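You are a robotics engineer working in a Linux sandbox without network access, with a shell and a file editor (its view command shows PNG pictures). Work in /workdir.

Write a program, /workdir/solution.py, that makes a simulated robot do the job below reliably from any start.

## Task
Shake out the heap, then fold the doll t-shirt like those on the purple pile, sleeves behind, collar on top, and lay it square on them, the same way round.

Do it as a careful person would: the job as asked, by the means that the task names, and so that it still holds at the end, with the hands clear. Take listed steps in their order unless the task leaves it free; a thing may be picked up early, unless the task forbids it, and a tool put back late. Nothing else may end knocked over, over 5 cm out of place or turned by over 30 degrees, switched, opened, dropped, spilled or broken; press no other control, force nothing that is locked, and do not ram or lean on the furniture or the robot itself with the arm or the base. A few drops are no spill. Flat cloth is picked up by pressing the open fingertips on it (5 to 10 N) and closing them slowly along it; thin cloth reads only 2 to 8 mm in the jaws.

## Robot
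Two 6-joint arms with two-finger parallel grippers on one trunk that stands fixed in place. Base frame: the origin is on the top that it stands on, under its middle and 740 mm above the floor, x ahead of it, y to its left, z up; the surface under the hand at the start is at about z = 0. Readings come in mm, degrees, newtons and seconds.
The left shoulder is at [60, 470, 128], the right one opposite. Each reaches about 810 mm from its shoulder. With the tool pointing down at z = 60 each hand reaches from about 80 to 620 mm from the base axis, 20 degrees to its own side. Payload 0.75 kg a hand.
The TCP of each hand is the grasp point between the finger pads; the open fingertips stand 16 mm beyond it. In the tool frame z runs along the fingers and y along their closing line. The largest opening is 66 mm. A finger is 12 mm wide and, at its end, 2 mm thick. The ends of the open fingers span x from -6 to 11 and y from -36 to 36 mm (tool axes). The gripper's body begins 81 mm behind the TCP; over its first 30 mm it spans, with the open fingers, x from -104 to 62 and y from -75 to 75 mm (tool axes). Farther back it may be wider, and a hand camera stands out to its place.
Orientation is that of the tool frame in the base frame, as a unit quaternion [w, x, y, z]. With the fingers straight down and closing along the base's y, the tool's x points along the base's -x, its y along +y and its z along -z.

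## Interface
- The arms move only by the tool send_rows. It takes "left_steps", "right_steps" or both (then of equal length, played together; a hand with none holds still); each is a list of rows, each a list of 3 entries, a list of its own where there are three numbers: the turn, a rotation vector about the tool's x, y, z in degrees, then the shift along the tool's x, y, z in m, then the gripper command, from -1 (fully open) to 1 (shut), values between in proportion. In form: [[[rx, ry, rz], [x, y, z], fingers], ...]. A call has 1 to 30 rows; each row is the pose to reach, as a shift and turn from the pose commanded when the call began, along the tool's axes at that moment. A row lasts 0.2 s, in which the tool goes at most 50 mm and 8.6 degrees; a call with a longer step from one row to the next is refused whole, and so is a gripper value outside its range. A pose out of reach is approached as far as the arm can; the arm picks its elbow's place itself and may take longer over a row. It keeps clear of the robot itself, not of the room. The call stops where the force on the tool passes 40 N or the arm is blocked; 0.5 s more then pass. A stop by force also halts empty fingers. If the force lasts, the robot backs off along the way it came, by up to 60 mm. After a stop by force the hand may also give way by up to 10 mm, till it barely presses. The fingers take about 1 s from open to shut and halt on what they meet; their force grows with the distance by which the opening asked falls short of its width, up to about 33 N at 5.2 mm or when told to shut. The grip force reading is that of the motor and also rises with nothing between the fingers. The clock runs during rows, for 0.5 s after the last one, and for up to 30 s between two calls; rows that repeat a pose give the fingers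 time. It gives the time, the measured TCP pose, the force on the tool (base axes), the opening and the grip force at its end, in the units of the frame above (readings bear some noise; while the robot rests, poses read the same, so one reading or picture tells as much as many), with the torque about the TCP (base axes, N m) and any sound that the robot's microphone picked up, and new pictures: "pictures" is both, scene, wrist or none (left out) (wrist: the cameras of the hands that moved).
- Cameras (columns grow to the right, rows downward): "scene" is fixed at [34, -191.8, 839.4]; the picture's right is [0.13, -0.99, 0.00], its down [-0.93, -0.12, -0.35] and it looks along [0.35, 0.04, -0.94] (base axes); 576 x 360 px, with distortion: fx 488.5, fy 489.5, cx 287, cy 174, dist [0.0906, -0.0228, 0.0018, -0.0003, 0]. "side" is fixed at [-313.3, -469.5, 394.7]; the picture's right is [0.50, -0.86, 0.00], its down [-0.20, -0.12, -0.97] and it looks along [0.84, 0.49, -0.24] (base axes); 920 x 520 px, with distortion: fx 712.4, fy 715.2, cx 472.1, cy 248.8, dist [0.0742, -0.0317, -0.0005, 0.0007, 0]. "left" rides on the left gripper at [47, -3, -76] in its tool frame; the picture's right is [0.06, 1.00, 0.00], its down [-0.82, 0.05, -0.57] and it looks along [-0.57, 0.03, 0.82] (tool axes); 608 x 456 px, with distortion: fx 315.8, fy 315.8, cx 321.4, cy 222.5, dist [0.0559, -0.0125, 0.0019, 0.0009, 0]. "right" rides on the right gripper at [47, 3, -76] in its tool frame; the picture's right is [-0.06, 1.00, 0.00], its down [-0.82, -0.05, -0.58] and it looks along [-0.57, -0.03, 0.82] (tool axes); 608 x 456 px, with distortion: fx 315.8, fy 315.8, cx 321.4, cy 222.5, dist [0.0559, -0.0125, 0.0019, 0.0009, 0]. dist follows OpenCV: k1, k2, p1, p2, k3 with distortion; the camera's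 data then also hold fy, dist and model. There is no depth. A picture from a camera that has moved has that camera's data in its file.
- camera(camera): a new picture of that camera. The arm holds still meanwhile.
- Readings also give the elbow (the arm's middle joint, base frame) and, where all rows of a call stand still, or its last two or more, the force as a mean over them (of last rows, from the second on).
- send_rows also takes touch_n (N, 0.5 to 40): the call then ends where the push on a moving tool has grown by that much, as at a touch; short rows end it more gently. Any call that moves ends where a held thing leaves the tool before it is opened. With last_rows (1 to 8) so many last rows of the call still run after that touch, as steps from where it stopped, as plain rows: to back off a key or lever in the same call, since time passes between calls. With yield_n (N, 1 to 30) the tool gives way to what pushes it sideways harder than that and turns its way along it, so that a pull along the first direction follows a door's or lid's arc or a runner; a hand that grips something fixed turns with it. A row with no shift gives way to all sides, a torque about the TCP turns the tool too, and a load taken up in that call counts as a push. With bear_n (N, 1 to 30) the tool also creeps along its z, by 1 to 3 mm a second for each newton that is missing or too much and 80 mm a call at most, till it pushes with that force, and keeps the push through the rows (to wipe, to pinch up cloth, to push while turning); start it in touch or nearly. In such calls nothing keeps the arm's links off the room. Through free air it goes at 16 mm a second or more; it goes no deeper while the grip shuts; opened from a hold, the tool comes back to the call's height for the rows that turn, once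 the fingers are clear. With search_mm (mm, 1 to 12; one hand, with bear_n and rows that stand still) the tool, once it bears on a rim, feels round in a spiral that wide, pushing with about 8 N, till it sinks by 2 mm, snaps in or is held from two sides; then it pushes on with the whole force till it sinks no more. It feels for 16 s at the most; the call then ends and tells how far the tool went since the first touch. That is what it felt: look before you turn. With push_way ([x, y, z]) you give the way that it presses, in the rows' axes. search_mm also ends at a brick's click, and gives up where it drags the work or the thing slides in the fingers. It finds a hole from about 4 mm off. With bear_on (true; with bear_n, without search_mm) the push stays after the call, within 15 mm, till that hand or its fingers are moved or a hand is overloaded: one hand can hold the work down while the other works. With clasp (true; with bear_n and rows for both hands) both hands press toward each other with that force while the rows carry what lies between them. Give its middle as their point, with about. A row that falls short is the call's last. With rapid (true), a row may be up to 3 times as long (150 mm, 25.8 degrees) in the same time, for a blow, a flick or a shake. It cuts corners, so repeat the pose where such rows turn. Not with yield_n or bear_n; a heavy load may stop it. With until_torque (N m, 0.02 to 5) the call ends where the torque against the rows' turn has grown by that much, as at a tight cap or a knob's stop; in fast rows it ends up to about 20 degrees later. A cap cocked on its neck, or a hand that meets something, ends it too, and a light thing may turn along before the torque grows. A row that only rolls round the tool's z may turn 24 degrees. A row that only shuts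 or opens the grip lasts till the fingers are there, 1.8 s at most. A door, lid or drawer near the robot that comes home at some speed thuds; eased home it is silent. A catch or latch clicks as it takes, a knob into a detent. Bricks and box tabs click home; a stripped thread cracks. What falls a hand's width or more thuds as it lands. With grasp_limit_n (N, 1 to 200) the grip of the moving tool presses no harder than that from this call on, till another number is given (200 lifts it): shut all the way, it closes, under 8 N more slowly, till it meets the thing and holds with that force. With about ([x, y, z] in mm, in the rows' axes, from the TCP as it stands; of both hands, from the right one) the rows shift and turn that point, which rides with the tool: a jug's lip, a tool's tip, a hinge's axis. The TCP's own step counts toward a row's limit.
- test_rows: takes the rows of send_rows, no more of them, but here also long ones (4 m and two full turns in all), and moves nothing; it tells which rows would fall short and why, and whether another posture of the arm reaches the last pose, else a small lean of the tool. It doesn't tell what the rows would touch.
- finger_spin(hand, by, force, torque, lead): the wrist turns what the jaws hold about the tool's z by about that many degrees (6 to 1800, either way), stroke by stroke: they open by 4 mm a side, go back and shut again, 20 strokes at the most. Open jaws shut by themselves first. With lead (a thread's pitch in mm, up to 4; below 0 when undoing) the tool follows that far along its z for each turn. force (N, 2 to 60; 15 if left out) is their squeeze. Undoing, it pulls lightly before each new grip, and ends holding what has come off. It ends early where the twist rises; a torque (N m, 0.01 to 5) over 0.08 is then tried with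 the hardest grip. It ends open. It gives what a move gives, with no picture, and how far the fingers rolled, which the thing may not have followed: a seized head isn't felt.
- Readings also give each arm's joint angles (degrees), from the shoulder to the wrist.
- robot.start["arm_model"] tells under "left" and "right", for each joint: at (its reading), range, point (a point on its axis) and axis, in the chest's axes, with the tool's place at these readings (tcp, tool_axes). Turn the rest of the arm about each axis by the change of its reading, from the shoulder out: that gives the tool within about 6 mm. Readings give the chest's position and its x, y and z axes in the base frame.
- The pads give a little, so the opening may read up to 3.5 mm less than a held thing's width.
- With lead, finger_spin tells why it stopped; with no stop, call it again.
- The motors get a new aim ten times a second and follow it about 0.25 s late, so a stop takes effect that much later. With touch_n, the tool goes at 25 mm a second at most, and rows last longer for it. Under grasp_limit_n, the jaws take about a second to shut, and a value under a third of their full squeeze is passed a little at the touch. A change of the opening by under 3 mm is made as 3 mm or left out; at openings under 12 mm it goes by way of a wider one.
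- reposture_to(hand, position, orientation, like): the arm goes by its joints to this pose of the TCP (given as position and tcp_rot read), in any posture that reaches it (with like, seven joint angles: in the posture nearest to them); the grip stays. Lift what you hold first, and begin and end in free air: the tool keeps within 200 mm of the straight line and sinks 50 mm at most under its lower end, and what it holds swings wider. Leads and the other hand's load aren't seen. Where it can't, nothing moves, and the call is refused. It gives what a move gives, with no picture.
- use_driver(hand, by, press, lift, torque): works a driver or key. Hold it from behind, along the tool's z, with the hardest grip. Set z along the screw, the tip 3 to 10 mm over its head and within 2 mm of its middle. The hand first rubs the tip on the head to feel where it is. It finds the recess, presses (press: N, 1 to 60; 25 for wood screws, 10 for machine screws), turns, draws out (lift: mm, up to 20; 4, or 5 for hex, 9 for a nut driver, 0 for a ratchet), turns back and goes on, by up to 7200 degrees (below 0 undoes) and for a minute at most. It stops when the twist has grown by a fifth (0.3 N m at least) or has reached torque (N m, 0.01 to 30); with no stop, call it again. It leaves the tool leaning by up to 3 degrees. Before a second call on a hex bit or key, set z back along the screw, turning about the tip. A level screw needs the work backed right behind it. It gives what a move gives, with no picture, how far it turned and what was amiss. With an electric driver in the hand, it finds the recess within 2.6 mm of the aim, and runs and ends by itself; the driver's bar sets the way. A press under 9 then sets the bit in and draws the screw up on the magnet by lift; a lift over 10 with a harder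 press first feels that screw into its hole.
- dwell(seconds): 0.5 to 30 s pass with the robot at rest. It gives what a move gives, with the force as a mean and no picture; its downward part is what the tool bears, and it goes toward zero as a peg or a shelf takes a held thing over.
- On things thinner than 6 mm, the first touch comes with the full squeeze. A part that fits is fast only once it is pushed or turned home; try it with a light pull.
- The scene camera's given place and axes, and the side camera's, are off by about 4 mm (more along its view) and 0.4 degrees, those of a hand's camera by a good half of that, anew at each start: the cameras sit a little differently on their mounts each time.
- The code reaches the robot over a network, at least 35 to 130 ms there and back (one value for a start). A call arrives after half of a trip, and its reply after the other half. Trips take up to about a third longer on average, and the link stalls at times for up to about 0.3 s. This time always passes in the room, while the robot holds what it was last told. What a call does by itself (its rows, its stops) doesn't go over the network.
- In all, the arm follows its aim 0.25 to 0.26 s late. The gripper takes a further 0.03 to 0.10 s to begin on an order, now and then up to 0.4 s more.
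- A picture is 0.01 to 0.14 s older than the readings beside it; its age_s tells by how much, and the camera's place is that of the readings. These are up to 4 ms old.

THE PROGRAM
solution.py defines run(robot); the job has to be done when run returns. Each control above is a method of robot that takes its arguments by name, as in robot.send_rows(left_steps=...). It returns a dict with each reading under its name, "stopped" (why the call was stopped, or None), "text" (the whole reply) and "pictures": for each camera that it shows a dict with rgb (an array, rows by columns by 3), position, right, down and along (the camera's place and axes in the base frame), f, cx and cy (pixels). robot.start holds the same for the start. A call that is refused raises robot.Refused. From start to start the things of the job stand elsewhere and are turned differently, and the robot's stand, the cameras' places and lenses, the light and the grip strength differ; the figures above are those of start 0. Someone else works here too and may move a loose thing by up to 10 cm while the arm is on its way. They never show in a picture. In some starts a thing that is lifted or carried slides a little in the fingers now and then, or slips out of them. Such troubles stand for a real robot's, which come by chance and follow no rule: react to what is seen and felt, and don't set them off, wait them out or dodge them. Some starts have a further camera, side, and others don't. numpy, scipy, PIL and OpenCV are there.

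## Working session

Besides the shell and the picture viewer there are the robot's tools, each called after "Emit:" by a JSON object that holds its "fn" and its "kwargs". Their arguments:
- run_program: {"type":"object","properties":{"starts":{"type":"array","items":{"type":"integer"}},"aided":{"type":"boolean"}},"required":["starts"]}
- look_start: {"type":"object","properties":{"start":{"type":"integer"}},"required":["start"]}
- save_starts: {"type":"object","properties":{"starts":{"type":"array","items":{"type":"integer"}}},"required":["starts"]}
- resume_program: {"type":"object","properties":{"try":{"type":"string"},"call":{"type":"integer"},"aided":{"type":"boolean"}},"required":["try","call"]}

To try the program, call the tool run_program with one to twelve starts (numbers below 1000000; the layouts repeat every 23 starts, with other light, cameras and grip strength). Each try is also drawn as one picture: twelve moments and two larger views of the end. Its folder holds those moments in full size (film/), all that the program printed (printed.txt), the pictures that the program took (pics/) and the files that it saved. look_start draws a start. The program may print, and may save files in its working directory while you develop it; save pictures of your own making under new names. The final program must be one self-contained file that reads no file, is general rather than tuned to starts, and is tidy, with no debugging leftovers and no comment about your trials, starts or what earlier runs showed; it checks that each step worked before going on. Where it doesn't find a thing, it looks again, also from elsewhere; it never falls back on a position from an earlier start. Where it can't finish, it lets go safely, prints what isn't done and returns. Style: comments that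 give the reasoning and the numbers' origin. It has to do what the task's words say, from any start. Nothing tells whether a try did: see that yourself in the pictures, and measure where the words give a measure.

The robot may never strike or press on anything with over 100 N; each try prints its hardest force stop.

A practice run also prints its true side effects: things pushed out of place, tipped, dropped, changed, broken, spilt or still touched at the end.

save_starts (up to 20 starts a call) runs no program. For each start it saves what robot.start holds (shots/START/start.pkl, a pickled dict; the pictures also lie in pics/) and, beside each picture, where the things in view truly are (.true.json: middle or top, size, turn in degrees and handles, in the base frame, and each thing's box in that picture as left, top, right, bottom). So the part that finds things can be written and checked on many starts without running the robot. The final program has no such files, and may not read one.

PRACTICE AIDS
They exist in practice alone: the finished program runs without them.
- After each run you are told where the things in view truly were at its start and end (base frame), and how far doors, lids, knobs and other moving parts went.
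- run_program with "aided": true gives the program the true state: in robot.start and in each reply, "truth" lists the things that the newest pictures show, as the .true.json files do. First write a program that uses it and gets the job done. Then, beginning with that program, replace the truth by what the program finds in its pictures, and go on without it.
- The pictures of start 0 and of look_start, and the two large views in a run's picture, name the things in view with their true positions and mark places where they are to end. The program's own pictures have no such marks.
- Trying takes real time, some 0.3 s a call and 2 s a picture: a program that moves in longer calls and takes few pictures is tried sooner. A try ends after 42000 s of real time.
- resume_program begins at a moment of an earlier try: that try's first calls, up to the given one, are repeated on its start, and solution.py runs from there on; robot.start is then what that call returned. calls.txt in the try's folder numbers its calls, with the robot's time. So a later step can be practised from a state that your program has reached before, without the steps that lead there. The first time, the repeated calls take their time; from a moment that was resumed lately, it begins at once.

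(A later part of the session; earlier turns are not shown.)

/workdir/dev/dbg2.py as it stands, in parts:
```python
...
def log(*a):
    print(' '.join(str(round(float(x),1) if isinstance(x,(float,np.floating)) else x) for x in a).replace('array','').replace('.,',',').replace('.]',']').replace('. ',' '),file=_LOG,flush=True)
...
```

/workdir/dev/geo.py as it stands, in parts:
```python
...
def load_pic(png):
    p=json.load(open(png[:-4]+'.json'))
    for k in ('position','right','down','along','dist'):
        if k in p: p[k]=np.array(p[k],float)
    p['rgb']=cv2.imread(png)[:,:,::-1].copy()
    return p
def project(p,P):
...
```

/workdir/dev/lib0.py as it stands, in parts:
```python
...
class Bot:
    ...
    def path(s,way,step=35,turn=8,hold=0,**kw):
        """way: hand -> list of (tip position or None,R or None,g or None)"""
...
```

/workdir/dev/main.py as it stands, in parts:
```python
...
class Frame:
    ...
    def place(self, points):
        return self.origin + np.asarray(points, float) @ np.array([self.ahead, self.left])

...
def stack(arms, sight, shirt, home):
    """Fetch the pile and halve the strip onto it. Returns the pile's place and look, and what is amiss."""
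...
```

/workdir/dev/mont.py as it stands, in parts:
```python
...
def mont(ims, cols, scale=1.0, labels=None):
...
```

View /workdir/view/a.png

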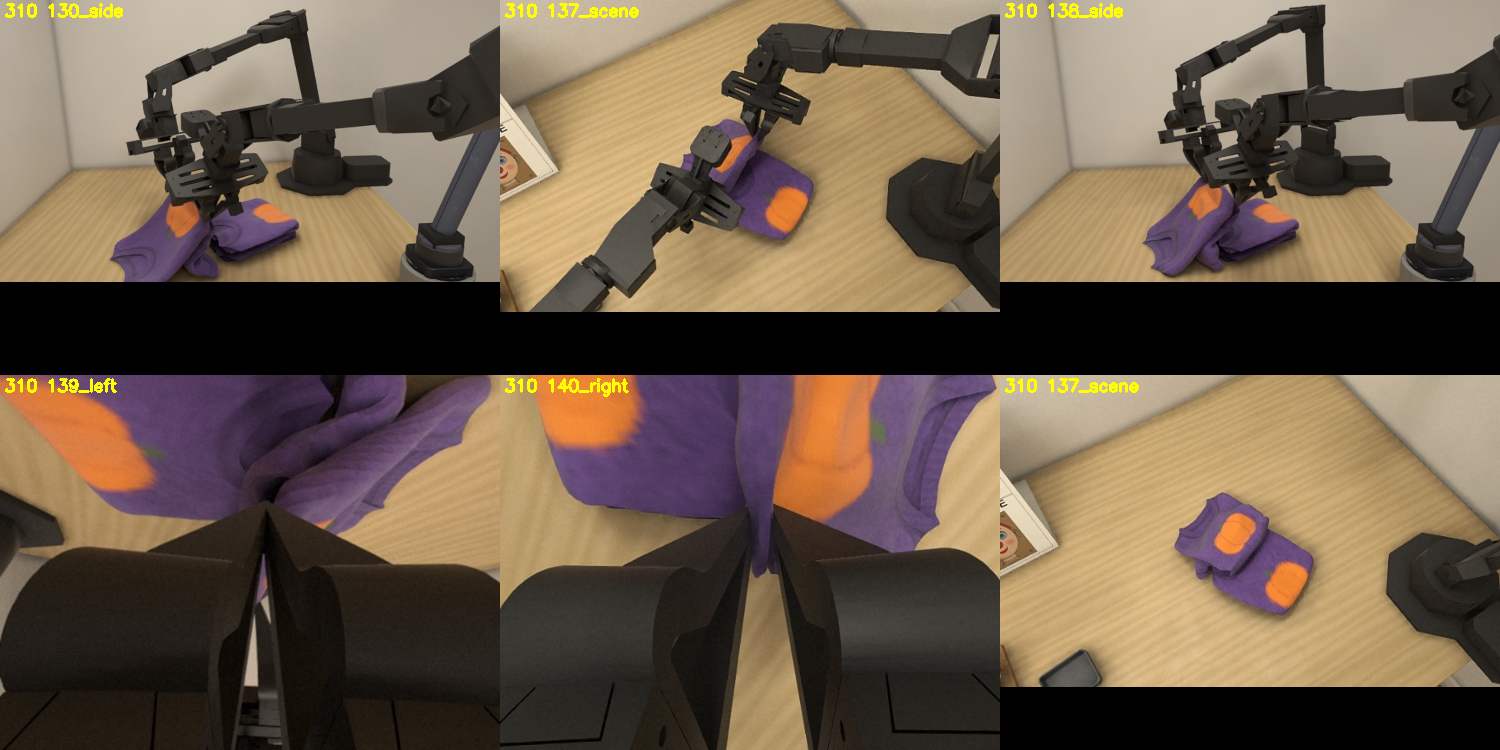

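```bash
cd /workdir; cat > dev/shoulder.py <<'E'
"""shoulder.py run:start ... : the collar end after each tuck and on the runway (dev log)"""
import sys,glob,re
sys.path.insert(0,'/workdir/dev')
from geo import *; from mont import mont
from fake import S
num=lambda s:[float(x) for x in re.findall(r'-?\d+\.?\d*',s)]
ims=[];lab=[]; res=1.1
for a in sys.argv[1:]:
    run,s=a.split(':'); d=f'/workdir/runs/{run}_start{s}'; sc=sorted(glob.glob(d+'/pics/*_scene.png')); L=open(d+'/log.txt').read().split('\n')
    ly=[num(l) for l in L if l.startswith('lying')]
    for k in range(len(ly)-3,len(ly)):
        F=S['Frame'](ly[k][:2],ly[k][8]); pic=load_pic(sc[k+2]); x,y=np.meshgrid(np.arange(20,-360,-res),np.arange(125,-125,-res),indexing='ij')
        uv=project(pic,np.dstack([F.place(np.stack([x,y],-1)),np.full(x.shape,8.)])).astype(np.float32)
        im=cv2.remap(pic['rgb'],uv[...,0],uv[...,1],cv2.INTER_CUBIC)[:,:,::-1]; im=(255*(im/255.)**.7).astype(np.uint8).copy()
        for v in (-81,81): im[::5,int((125-v)/res)]=(0,255,0)
        ims.append(im); lab.append(s)
cv2.imwrite('/workdir/view/a.png',mont(ims,9,1,lab))
E
python3 dev/shoulder.py 048:309 048:302 048:300 047:256 047:134 048:307
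```

```text
(no output)
```

View /workdir/view/a.png

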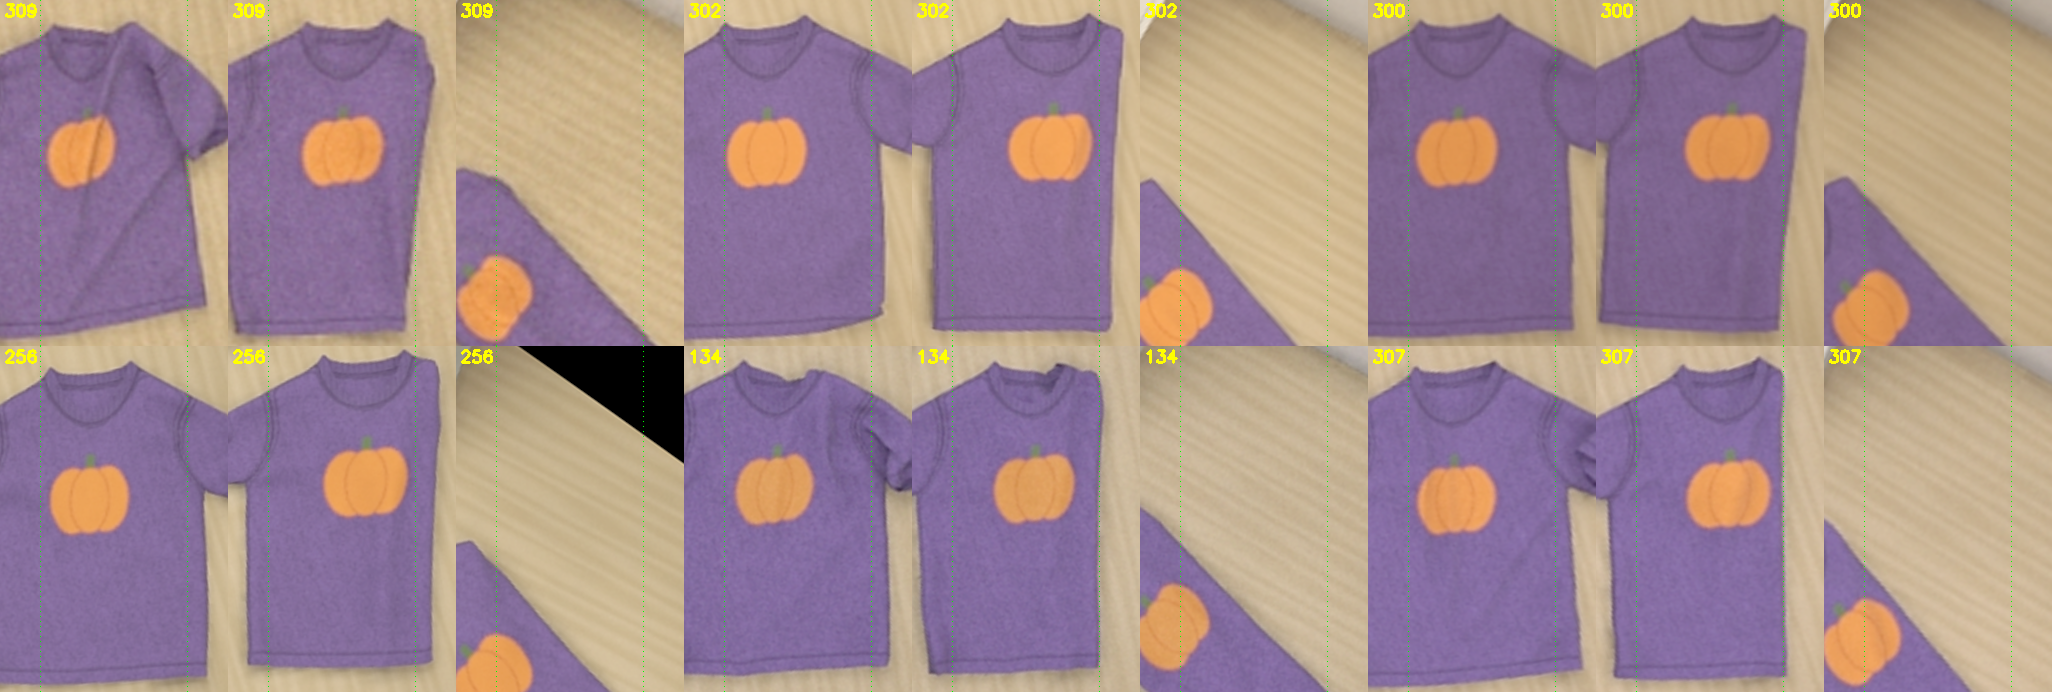

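```bash
cd /workdir; sed -i 's/sc\[k+2\]/sc[k+3]/' dev/shoulder.py; python3 dev/shoulder.py 048:309 048:302 048:300 047:256 047:134 048:307; for s in 309 302 300; do grep -E "^lying| from|^pinch|tucked" runs/048_start$s/log.txt | cut -c1-120 | head -14; echo; done
```

```text
pinch t=18.9 | l [287 -61   6] e=[ 0 -7  7] w=4.4 | r [ 401 -190    5] e=[3 4 7] w=3.6
lying [367 104] 76.0 3.5 | [312 -86] 79.0 3.2 | 73.7 197.4
lying [360  87] 75.7 2.6 | [ 273 -235] 83.7 4.2 | 74.9 333.6
pinch t=68.6 | l [413  12   2] e=[ 1 -4  7] w=4.4 | r [ 341 -234    5] e=[5 3 7] w=4.4
 from [-45 -72] [-307  -65]
tucked t=75.0 | l [426  15  13] e=[ 1 -2 -4] w=4.0 | r [ 347 -243   20] e=[0 3 3] w=4.0
lying [382  86] 75.9 2.6 | [ 288 -246] 77.9 3.3 | 74.2 344.9
pinch t=94.8 | l [305  48   2] e=[ 6 -1  7] w=4.0 | r [ 236 -220    3] e=[6 4 7] w=4.0
 from [-46  74] [-326   61]
tucked t=100.4 | l [298  55  20] e=[ 4 -2  3] w=3.6 | r [ 232 -223   18] e=[5 1 1] w=3.6
lying [368  91] 76.2 2.9 | [ 283 -238] 77.2 4.4 | 75.5 339.9
lying [642  15] 26.0 4.0 | [ 338 -132] 26.0 4.3 | 25.8 337.9
pinch t=185.9 | l [461 -39   6] e=[-2  1  7] w=7.6 | r [ 514 -129   11] e=[4 2 7] w=8.0

pinch t=18.1 | l [364 -56   1] e=[ 0 -7  7] w=4.8 | r [ 448 -226    0] e=[2 2 7] w=4.6
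lying [369  82] 75.0 2.2 | [ 299 -109] 75.0 4.4 | 70.0 203.9
lying [367  83] 76.0 1.9 | [ 254 -244] 74.0 3.9 | 71.0 345.3
pinch t=68.1 | l [431  25   0] e=[ 2 -3  7] w=4.2 | r [ 322 -247    1] e=[4 4 7] w=4.4
 from [-43 -74] [-326  -66]
tucked t=74.2 | l [438  29  11] e=[-2  1 -6] w=4.0 | r [ 326 -255   18] e=[-2  2  1] w=4.2
lying [401  73] 72.0 2.2 | [ 279 -253] 70.0 2.0 | 69.5 347.7
pinch t=95.3 | l [325  65   0] e=[ 6 -2  7] w=4.0 | r [ 242 -222    1] e=[7 2 7] w=4.2
 from [-44  72] [-329   62]
tucked t=100.9 | l [317  68  20] e=[ 1 -4  3] w=3.8 | r [ 233 -221   21] e=[3 1 4] w=3.8
lying [371  81] 71.5 2.1 | [ 252 -245] 69.5 4.2 | 69.9 347.0
lying [653   8] 28.0 3.2 | [ 345 -145] 24.0 4.3 | 26.5 344.2
pinch t=200.1 | l [482 -37   2] e=[2 2 7] w=7.3 | r [ 514 -123   -2] e=[1 4 7] w=6.7

pinch t=23.6 | l [ 303 -123    6] e=[-2 -9  7] w=3.4 | r [ 414 -270    3] e=[4 2 7] w=4.6
lying [377  80] 75.0 2.3 | [ 310 -108] 75.0 2.5 | 70.4 199.6
lying [376  77] 76.4 2.0 | [ 263 -253] 73.4 2.2 | 71.1 349.0
pinch t=76.0 | l [432   9   4] e=[ 4 -2  7] w=4.0 | r [ 326 -256    2] e=[5 2 7] w=3.8
 from [-43 -75] [-330  -65]
tucked t=82.1 | l [446  14  16] e=[ 3  0 -1] w=3.6 | r [ 332 -264   19] e=[-1  1  2] w=3.4
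lying [399  70] 77.1 2.2 | [ 290 -260] 72.1 2.8 | 71.6 348.7
pinch t=106.2 | l [318  52   3] e=[9 1 7] w=5.0 | r [ 237 -225    2] e=[6 2 7] w=5.8
 from [-47  73] [-332   62]
tucked t=112.0 | l [314  59  21] e=[ 4 -1  4] w=3.1 | r [ 230 -230   21] e=[ 3 -1  4] w=3.1
lying [373  74] 75.6 2.4 | [ 282 -263] 78.6 4.3 | 74.8 348.8
lying [654  19] 31.0 3.7 | [ 346 -140] 30.0 4.6 | 27.4 346.8
pinch t=194.0 | l [466 -25   7] e=[5 4 7] w=6.3 | r [ 512 -114    0] e=[6 1 7] w=6.1
```

View /workdir/view/a.png

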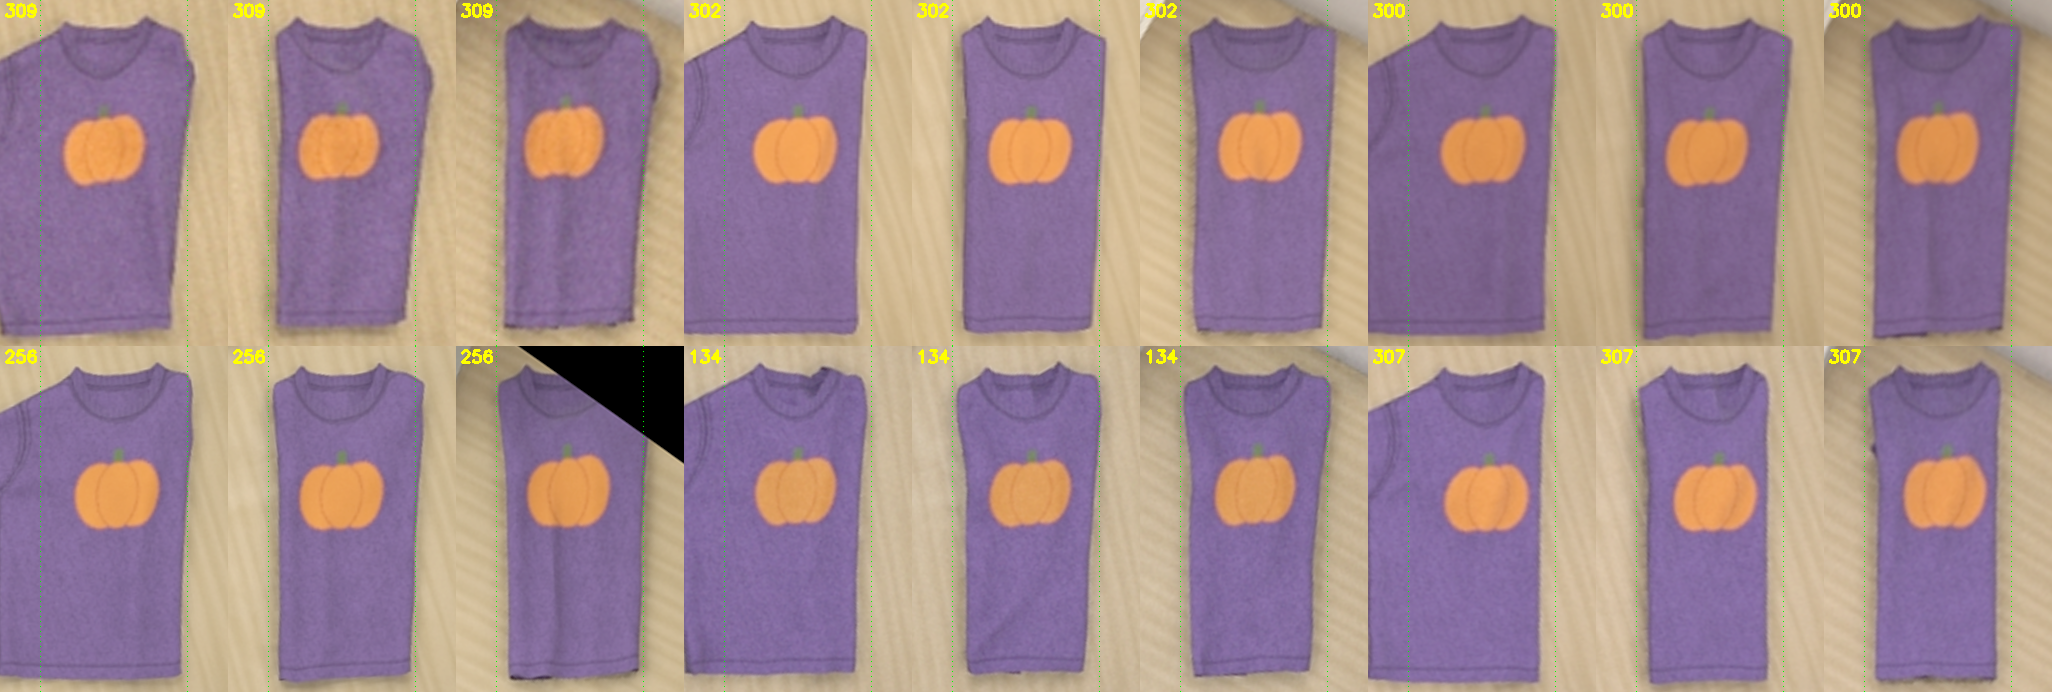

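```bash
cd /workdir && wc -l dev/main.py && sed -n 1,330p dev/main.py
```

```text
1354 dev/main.py
"""Shake out a doll t-shirt, fold it like those on the pile and lay it square on them.

The heap is lifted by its sleeves, shaken, laid face up and smoothed. Both sides are tucked under, which leaves a strip
with the sleeves behind. The strip is then lifted at its waist and drawn over the pile, which halves it, collar on top.
Folds in this cloth spring open unless two hands lead them, and the left hand cannot reach the pile's place, so the
pile is pushed to the strip for that step and pushed back afterwards.

Lengths are in mm and angles in degrees, in the base frame, unless a comment says otherwise.
"""
from collections import namedtuple
from contextlib import suppress

import cv2
import numpy as np
from scipy.spatial.transform import Rotation as Rot

#DEBUG


class Halt(Exception):
    """A step did not work."""


# ---------------------------------------------------------------- geometry
UP = np.array([0.0, 0.0, 1.0])
NIL = np.zeros(2)


def unit(deg):
    return np.array([np.cos(np.radians(deg)), np.sin(np.radians(deg))])


def heading(v):
    return float(np.degrees(np.arctan2(v[1], v[0])))


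def wrap(deg):
    return (deg + 180.0) % 360.0 - 180.0


def at(xy, z):
    return np.array([xy[0], xy[1], float(z)])


def leaning(lean):
    """The rotation that tilts what points straight down by so many degrees toward x and y."""
    return cv2.Rodrigues(np.radians([lean[1], -lean[0], 0.0]))[0]


class Frame:
    """A place on the table. For a shirt, ahead is the way from hem to collar; its coordinates are (ahead, left)."""

    def __init__(self, origin, angle):
        self.origin, self.angle = np.array(origin, float), wrap(angle)
        self.ahead, self.left = unit(angle), unit(angle + 90.0)

    def place(self, points):
        return self.origin + np.asarray(points, float) @ np.array([self.ahead, self.left])

    def local(self, points):
        return (np.asarray(points, float) - self.origin) @ np.array([self.ahead, self.left]).T

    def moved(self, ahead, left=0.0):
        return Frame(self.place([ahead, left]), self.angle)

    def toward(self, other, part):
        shift, turn = other.origin - self.origin, wrap(other.angle - self.angle)
        return Frame(self.origin + part * shift, self.angle + part * turn)

    def miss(self, other):
        """How far the other frame is off: ahead, to the left and in angle."""
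        return np.append(self.local(other.origin), wrap(other.angle - self.angle))


class Pose(namedtuple('Pose', 'tip yaw lean width')):
    """A hand's pose: the point between the fingertips, the way that its camera faces (across the closing line), the
    tilt from straight down as a vector toward where the fingers point, and the opening."""

    @property
    def axes(self):
        c, s = unit(self.yaw)
        return leaning(self.lean) @ np.array([[-c, -s, 0.0], [-s, c, 0.0], [0.0, 0.0, -1.0]])

    def but(self, **changes):
        return self._replace(**changes)

    def shifted(self, xy, z=0.0):
        return self.but(tip=self.tip + at(xy, z))

    def raised(self, z):
        return self.shifted(NIL, z)

    def toward(self, other, part):
        return Pose(*(a + part * (b - a) for a, b in zip(self[:3], other[:3])), other.width)


# ---------------------------------------------------------------- the arms and their room
HANDS = ('left', 'right')
# As specified: the fingertips beyond the TCP, the largest opening, the most rows of a call, and the shoulders.
TIP, WIDEST, MOST_ROWS = 16.0, 66.0, 30
PRESS = 7.0  # N on cloth that is to be pinched, amid the 5 to 10 that the task gives
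SHOULDER = {'left': np.array([60.0, 470.0, 128.0]), 'right': np.array([60.0, -470.0, 128.0])}
UPPER_ARM, FOREARM, HAND = 306.0, 300.0, 216.0  # link lengths of the arm model; HAND is wrist to fingertips
# Balls (centre in tool axes from the fingertips, radius) that cover fingers, rail, camera, motor and wrist.
HAND_BALLS = np.array([[0, 0, -20, 18], [0, 20, -60, 25], [0, -20, -60, 25], [0, 48, -108, 30], [0, -48, -108, 30],
                       [0, 0, -115, 42], [52, 0, -92, 18], [-95, 0, -135, 38], [0, 0, -170, 42], [0, 0, -216, 48]])
# The workplace's fixtures: its two walls, the foot of the mast at the origin, the right arm's base plate, and the near
# corner of the leaflet, which stands before the back wall at 61 degrees.
BACK_WALL, SIDE_WALL, MAST_FOOT, BASE_PLATE, LEAFLET = 690.0, -630.0, 55.0, 118.0, (490.0, 122.0)


def radial(hand, xy):
    """The heading from the hand's shoulder to a place."""
    return heading(np.asarray(xy[:2]) - SHOULDER[hand][:2])


def elbow_of(hand, wrist):
    """The elbow stands over the line from shoulder to wrist."""
    d = wrist - SHOULDER[hand]
    r, span = np.hypot(d[0], d[1]), np.linalg.norm(d)
    cosine = (span ** 2 + UPPER_ARM ** 2 - FOREARM ** 2) / (2 * span * UPPER_ARM)
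    rise = np.arctan2(d[2], r) + np.arccos(np.clip(cosine, -1, 1))
    return SHOULDER[hand] + UPPER_ARM * at(d[:2] / r * np.cos(rise), np.sin(rise))


def wrist_angles(hand, pose):
    """The wrist's bend, the tool's roll, and how far the tool dips under the forearm's line."""
    _, closing, along = pose.axes.T
    wrist = pose.tip - HAND * along
    forearm = (wrist - elbow_of(hand, wrist)) / FOREARM
    dip = along @ np.cross(at(unit(radial(hand, wrist) + 90.0), 0.0), forearm)
    hinge = np.cross(forearm, along)
    roll = np.arctan2(np.cross(hinge, closing) @ along, hinge @ closing)
    return np.degrees([np.arccos(np.clip(along @ forearm, -1, 1)), roll, np.arcsin(np.clip(dip, -1, 1))])


def strain(hand, pose):
    """0 where the arm takes the pose with ease, else roughly how many mm it is beyond that."""
    axes = pose.axes
    wrist = pose.tip - HAND * axes[:, 2]
    elbow = elbow_of(hand, wrist)
    bend, _, dip = wrist_angles(hand, pose)
    lowest = (pose.tip[2] + HAND_BALLS[3:, :3] @ axes[2] - HAND_BALLS[3:, 3]).min()
    excess = (np.linalg.norm(wrist - SHOULDER[hand]) - 585.0,  # 20 short of the stretched arm
              150.0 - np.linalg.norm((wrist - SHOULDER[hand])[:2]),  # nearer, the hand meets its own arm
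              4.0 * (bend - 120.0),  # the wrist's stop
              4.0 * (15.0 - dip),  # near a straight wrist the forearm spins round
              -512.0 - elbow[1],  # the elbow stays off the side wall
              240.0 - elbow[2],  # and over the things on the table
              22.0 - lowest)  # the hand's body stays over the cloth
    return sum(max(0.0, e) for e in excess)


def eased(hand, pose):
    """The pose, leant toward or away from the shoulder just enough to be in easy reach."""
    least = strain(hand, pose)
    best, outward = pose, unit(radial(hand, pose.tip))
    for extra in sorted(np.arange(-50.0, 76.0, 1.5), key=abs):
        if least == 0:
            break
        option = pose.but(lean=pose.lean + extra * outward)
        excess = strain(hand, option)
        if excess < least:
            least, best = excess, option
    return best


def balls(hand, pose):
    """Centres and radii of the balls that cover hand and forearm."""
    centres = pose.tip + HAND_BALLS[:, :3] @ pose.axes.T
    forearm = np.linspace(centres[-1], elbow_of(hand, centres[-1]), 5)[1:]
    return np.vstack([centres, forearm]), np.append(HAND_BALLS[:, 3], [38.0] * 4)


def clearance(left, right):
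    """The gap between the two arms in these poses."""
    (a, ra), (b, rb) = balls('left', left), balls('right', right)
    return (np.linalg.norm(a[:, None] - b, axis=-1) - ra[:, None] - rb).min()


def room(hand, pose):
    """The gap from hand and forearm to the fixtures. The mast leans backward above its foot."""
    centres, radii = balls(hand, pose)
    x, y, z = centres.T
    mast = np.hypot(x + 0.25 * np.maximum(z - 100.0, 0.0), y) - MAST_FOOT
    leaflet = np.maximum(0.87 * (LEAFLET[0] - x) + 0.49 * z, LEAFLET[1] - y)
    return (np.min([mast, leaflet, y - SIDE_WALL, BACK_WALL - x], axis=0) - radii).min()


def rows_between(a, b, step, turn):
    """How many rows of at most this step and turn lead from one pose to the other."""
    ra, rb = a.axes, b.axes
    shift = np.linalg.norm(b.tip - a.tip - TIP * (rb[:, 2] - ra[:, 2]))
    return max(1, int(np.ceil(max(shift / step, np.degrees(Rot.from_matrix(ra.T @ rb).magnitude()) / turn))))


class Arms:
    """Moves the hands through poses. Rows count from the commanded pose, so that pose is tracked here."""

    def __init__(self, robot):
        self.robot = robot
        self.reading = dict(robot.start)
        self.pose = {hand: self.measured(hand) for hand in HANDS}
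        self.offset = {hand: NIL for hand in HANDS}  # from a place on the map to where the hand finds it

    def width(self, hand):
        return self.reading[hand + '_grip_width']

    def measured(self, hand):
        w, x, y, z = self.reading[hand + '_tcp_rot']
        axes = Rot.from_quat([x, y, z, w]).as_matrix()
        tip = np.array(self.reading[hand + '_position']) + TIP * axes[:, 2]
        lean = np.degrees(np.arccos(np.clip(-axes[2, 2], -1, 1))) * unit(heading(axes[:, 2]))
        yaw = heading(leaning(lean).T @ axes[:, 1]) - 90.0
        return Pose(tip, radial(hand, tip) + wrap(yaw - radial(hand, tip)), lean, self.width(hand))

    def picture(self, camera):
        reply = self.robot.camera(camera=camera)
        self.reading.update(reply)
        return reply['pictures'][camera]

    def steps(self, hand, poses):
        """The poses as rows of send_rows."""
        base = self.pose[hand].axes
        origin = self.pose[hand].tip - TIP * base[:, 2]
        return [[np.degrees(Rot.from_matrix(base.T @ pose.axes).as_rotvec()).tolist(),
                 (base.T @ (pose.tip - TIP * pose.axes[:, 2] - origin) / 1000.0).tolist(),
                 float(np.clip(1.0 - 2.0 * pose.width / WIDEST, -1, 1))] for pose in poses]

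    def play(self, rows, **options):
        """Send one pose a row for each hand; False where the robot stopped early."""
        audit(self, rows)
        for first in range(0, len(next(iter(rows.values()))), MOST_ROWS):
            batch = {hand: poses[first:first + MOST_ROWS] for hand, poses in rows.items()}
            steps = {hand + '_steps': self.steps(hand, poses) for hand, poses in batch.items()}
            try:
                reply = self.robot.send_rows(**steps, **options)
            except self.robot.Refused as why:  # the hands may have moved all the same, so they are read anew
                reply = dict(self.robot.dwell(seconds=0.5), stopped=f'refused, {why}')
            self.reading.update(reply)
            note(reply)
            cut_short = reply['stopped'] or 'out of reach' in reply['text']
            for hand, poses in batch.items():
                began, self.pose[hand] = self.pose[hand], poses[-1]
                if cut_short:
                    self.pose[hand] = self.measured(hand).but(width=poses[0].width)
                elif 'bear_n' in options:  # the command has crept on till the soft arm yields by about 7 mm
                    way = began.axes @ options['push_way']
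                    self.pose[hand] = poses[-1].but(tip=poses[-1].tip - way * (self.lag(hand)[2] + 7.0) / way[2])
            if cut_short:
                return False
        return True

    def attempt(self, ways, step=45.0, rest=0, **options):
        """Go through each hand's poses, leg by leg together, then rest for so many rows; False where stopped early.

        A row may turn by 8.6 degrees. Legs are cut a little finer than that and the step, as easing lengthens them.
        """
        rows = {hand: [self.pose[hand]] for hand in ways}
        for leg in range(max(len(way) for way in ways.values())):
            start = {hand: rows[hand][-1] for hand in ways}
            goal = {hand: eased(hand, way[min(leg, len(way) - 1)]) for hand, way in ways.items()}
            count = max(max(rows_between(start[hand], goal[hand], 0.95 * step, 7.5),
                            int(abs(goal[hand].yaw - start[hand].yaw) / 7.5)) for hand in ways)
            for part in np.arange(1, count + 1) / count:
                last = {hand: rows[hand][-1] for hand in ways}
                aim = {hand: eased(hand, start[hand].toward(goal[hand], part)) for hand in ways}
                pieces = max(rows_between(last[hand], aim[hand], step, 8.4) for hand in ways)
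                for hand in ways:
                    rows[hand] += [last[hand].toward(aim[hand], (k + 1) / pieces) for k in range(pieces)]
        return self.play({hand: poses[1:] + poses[-1:] * rest for hand, poses in rows.items()}, **options)

    def move(self, ways, **options):
        if not self.attempt(ways, **options):
            raise Halt('a move was stopped: ' + str(self.reading['stopped'] or 'out of reach'))

    def lag(self, hand):
        """From where the fingertips are to where they are told to be."""
        return self.pose[hand].tip - self.measured(hand).tip

    def allowing(self, ways):
        """These ways with the present lag added: the soft joints sag and trail, at full reach by 30 mm."""
        return {hand: [pose.but(tip=pose.tip + np.clip(self.lag(hand), -40, 40)) for pose in way]
                for hand, way in ways.items()}

    def press(self, rows, force):
        """Play rows while the fingertips bear down on what is under them."""
        down = np.mean([self.pose[hand].axes.T @ -UP for hand in rows], axis=0)
        return self.play(rows, bear_n=force, push_way=(down / np.linalg.norm(down)).tolist())

    def pinch(self, hands):
        """Gather the cloth under the pressing fingertips by closing them slowly.

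        The rows shift by 4 mm in all, as rows that stand still would each wait for the fingers. The last 12 mm or so
        close in one go, as smaller openings are reached by way of a wider one.
        """
        def closing(pose):
            return [pose.shifted((4.0 * part - 2.0) * unit(pose.yaw + 90.0)).but(width=(1 - part) * pose.width)
                    for part in [0.0, 0.14, 0.28, 0.42, 0.56, 0.68] + [1.0] * 4]

        if not self.press({hand: closing(self.pose[hand]) for hand in hands}, PRESS):
            # Cloth that gives way in the jaws can pass for a lost load, which stops them half shut.
            self.press({hand: [self.pose[hand].but(width=0.0)] * 5 for hand in hands}, PRESS)


# Out of the scene camera's sight of the working area; ALOFT also bares the right side, where the pile lies.
PARK = {'left': Pose(np.array([300.0, 390.0, 190.0]), -20.0, NIL, 44.0),
        'right': Pose(np.array([380.0, -480.0, 190.0]), 0.0, NIL, 44.0)}
ALOFT = Pose(np.array([450.0, -505.0, 360.0]), 0.0, np.array([45.0, 0.0]), WIDEST)


def park(arms, aloft=False):
    """Rise over the full pile, which is 75 high, then draw aside, the left hand round the leaflet."""
    ways = {hand: [pose.but(tip=at(pose.tip, max(pose.tip[2], 95.0)))] for hand, pose in arms.pose.items()}
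    if arms.pose['left'].tip[0] > LEAFLET[0] - 40.0:
        ways['left'].append(ways['left'][0].but(tip=at(np.array(LEAFLET) - 60.0, 140.0)))
    goals = dict(PARK, right=ALOFT) if aloft else PARK
    arms.move({hand: way + [goals[hand]] for hand, way in ways.items()}, step=48)


# ---------------------------------------------------------------- seeing: pictures become maps of the table
CELL = 2.0  # about one pixel of the scene camera
ORIGIN = np.array([0.0, -660.0])
GRID = np.stack(np.meshgrid(np.arange(370) * CELL, np.arange(500) * CELL, indexing='ij'), -1) + ORIGIN
NOTHING = np.zeros(GRID.shape[:2], bool)


def project(picture, points):
    """The column and row at which the picture shows these points."""
    d = points - picture['position']
```

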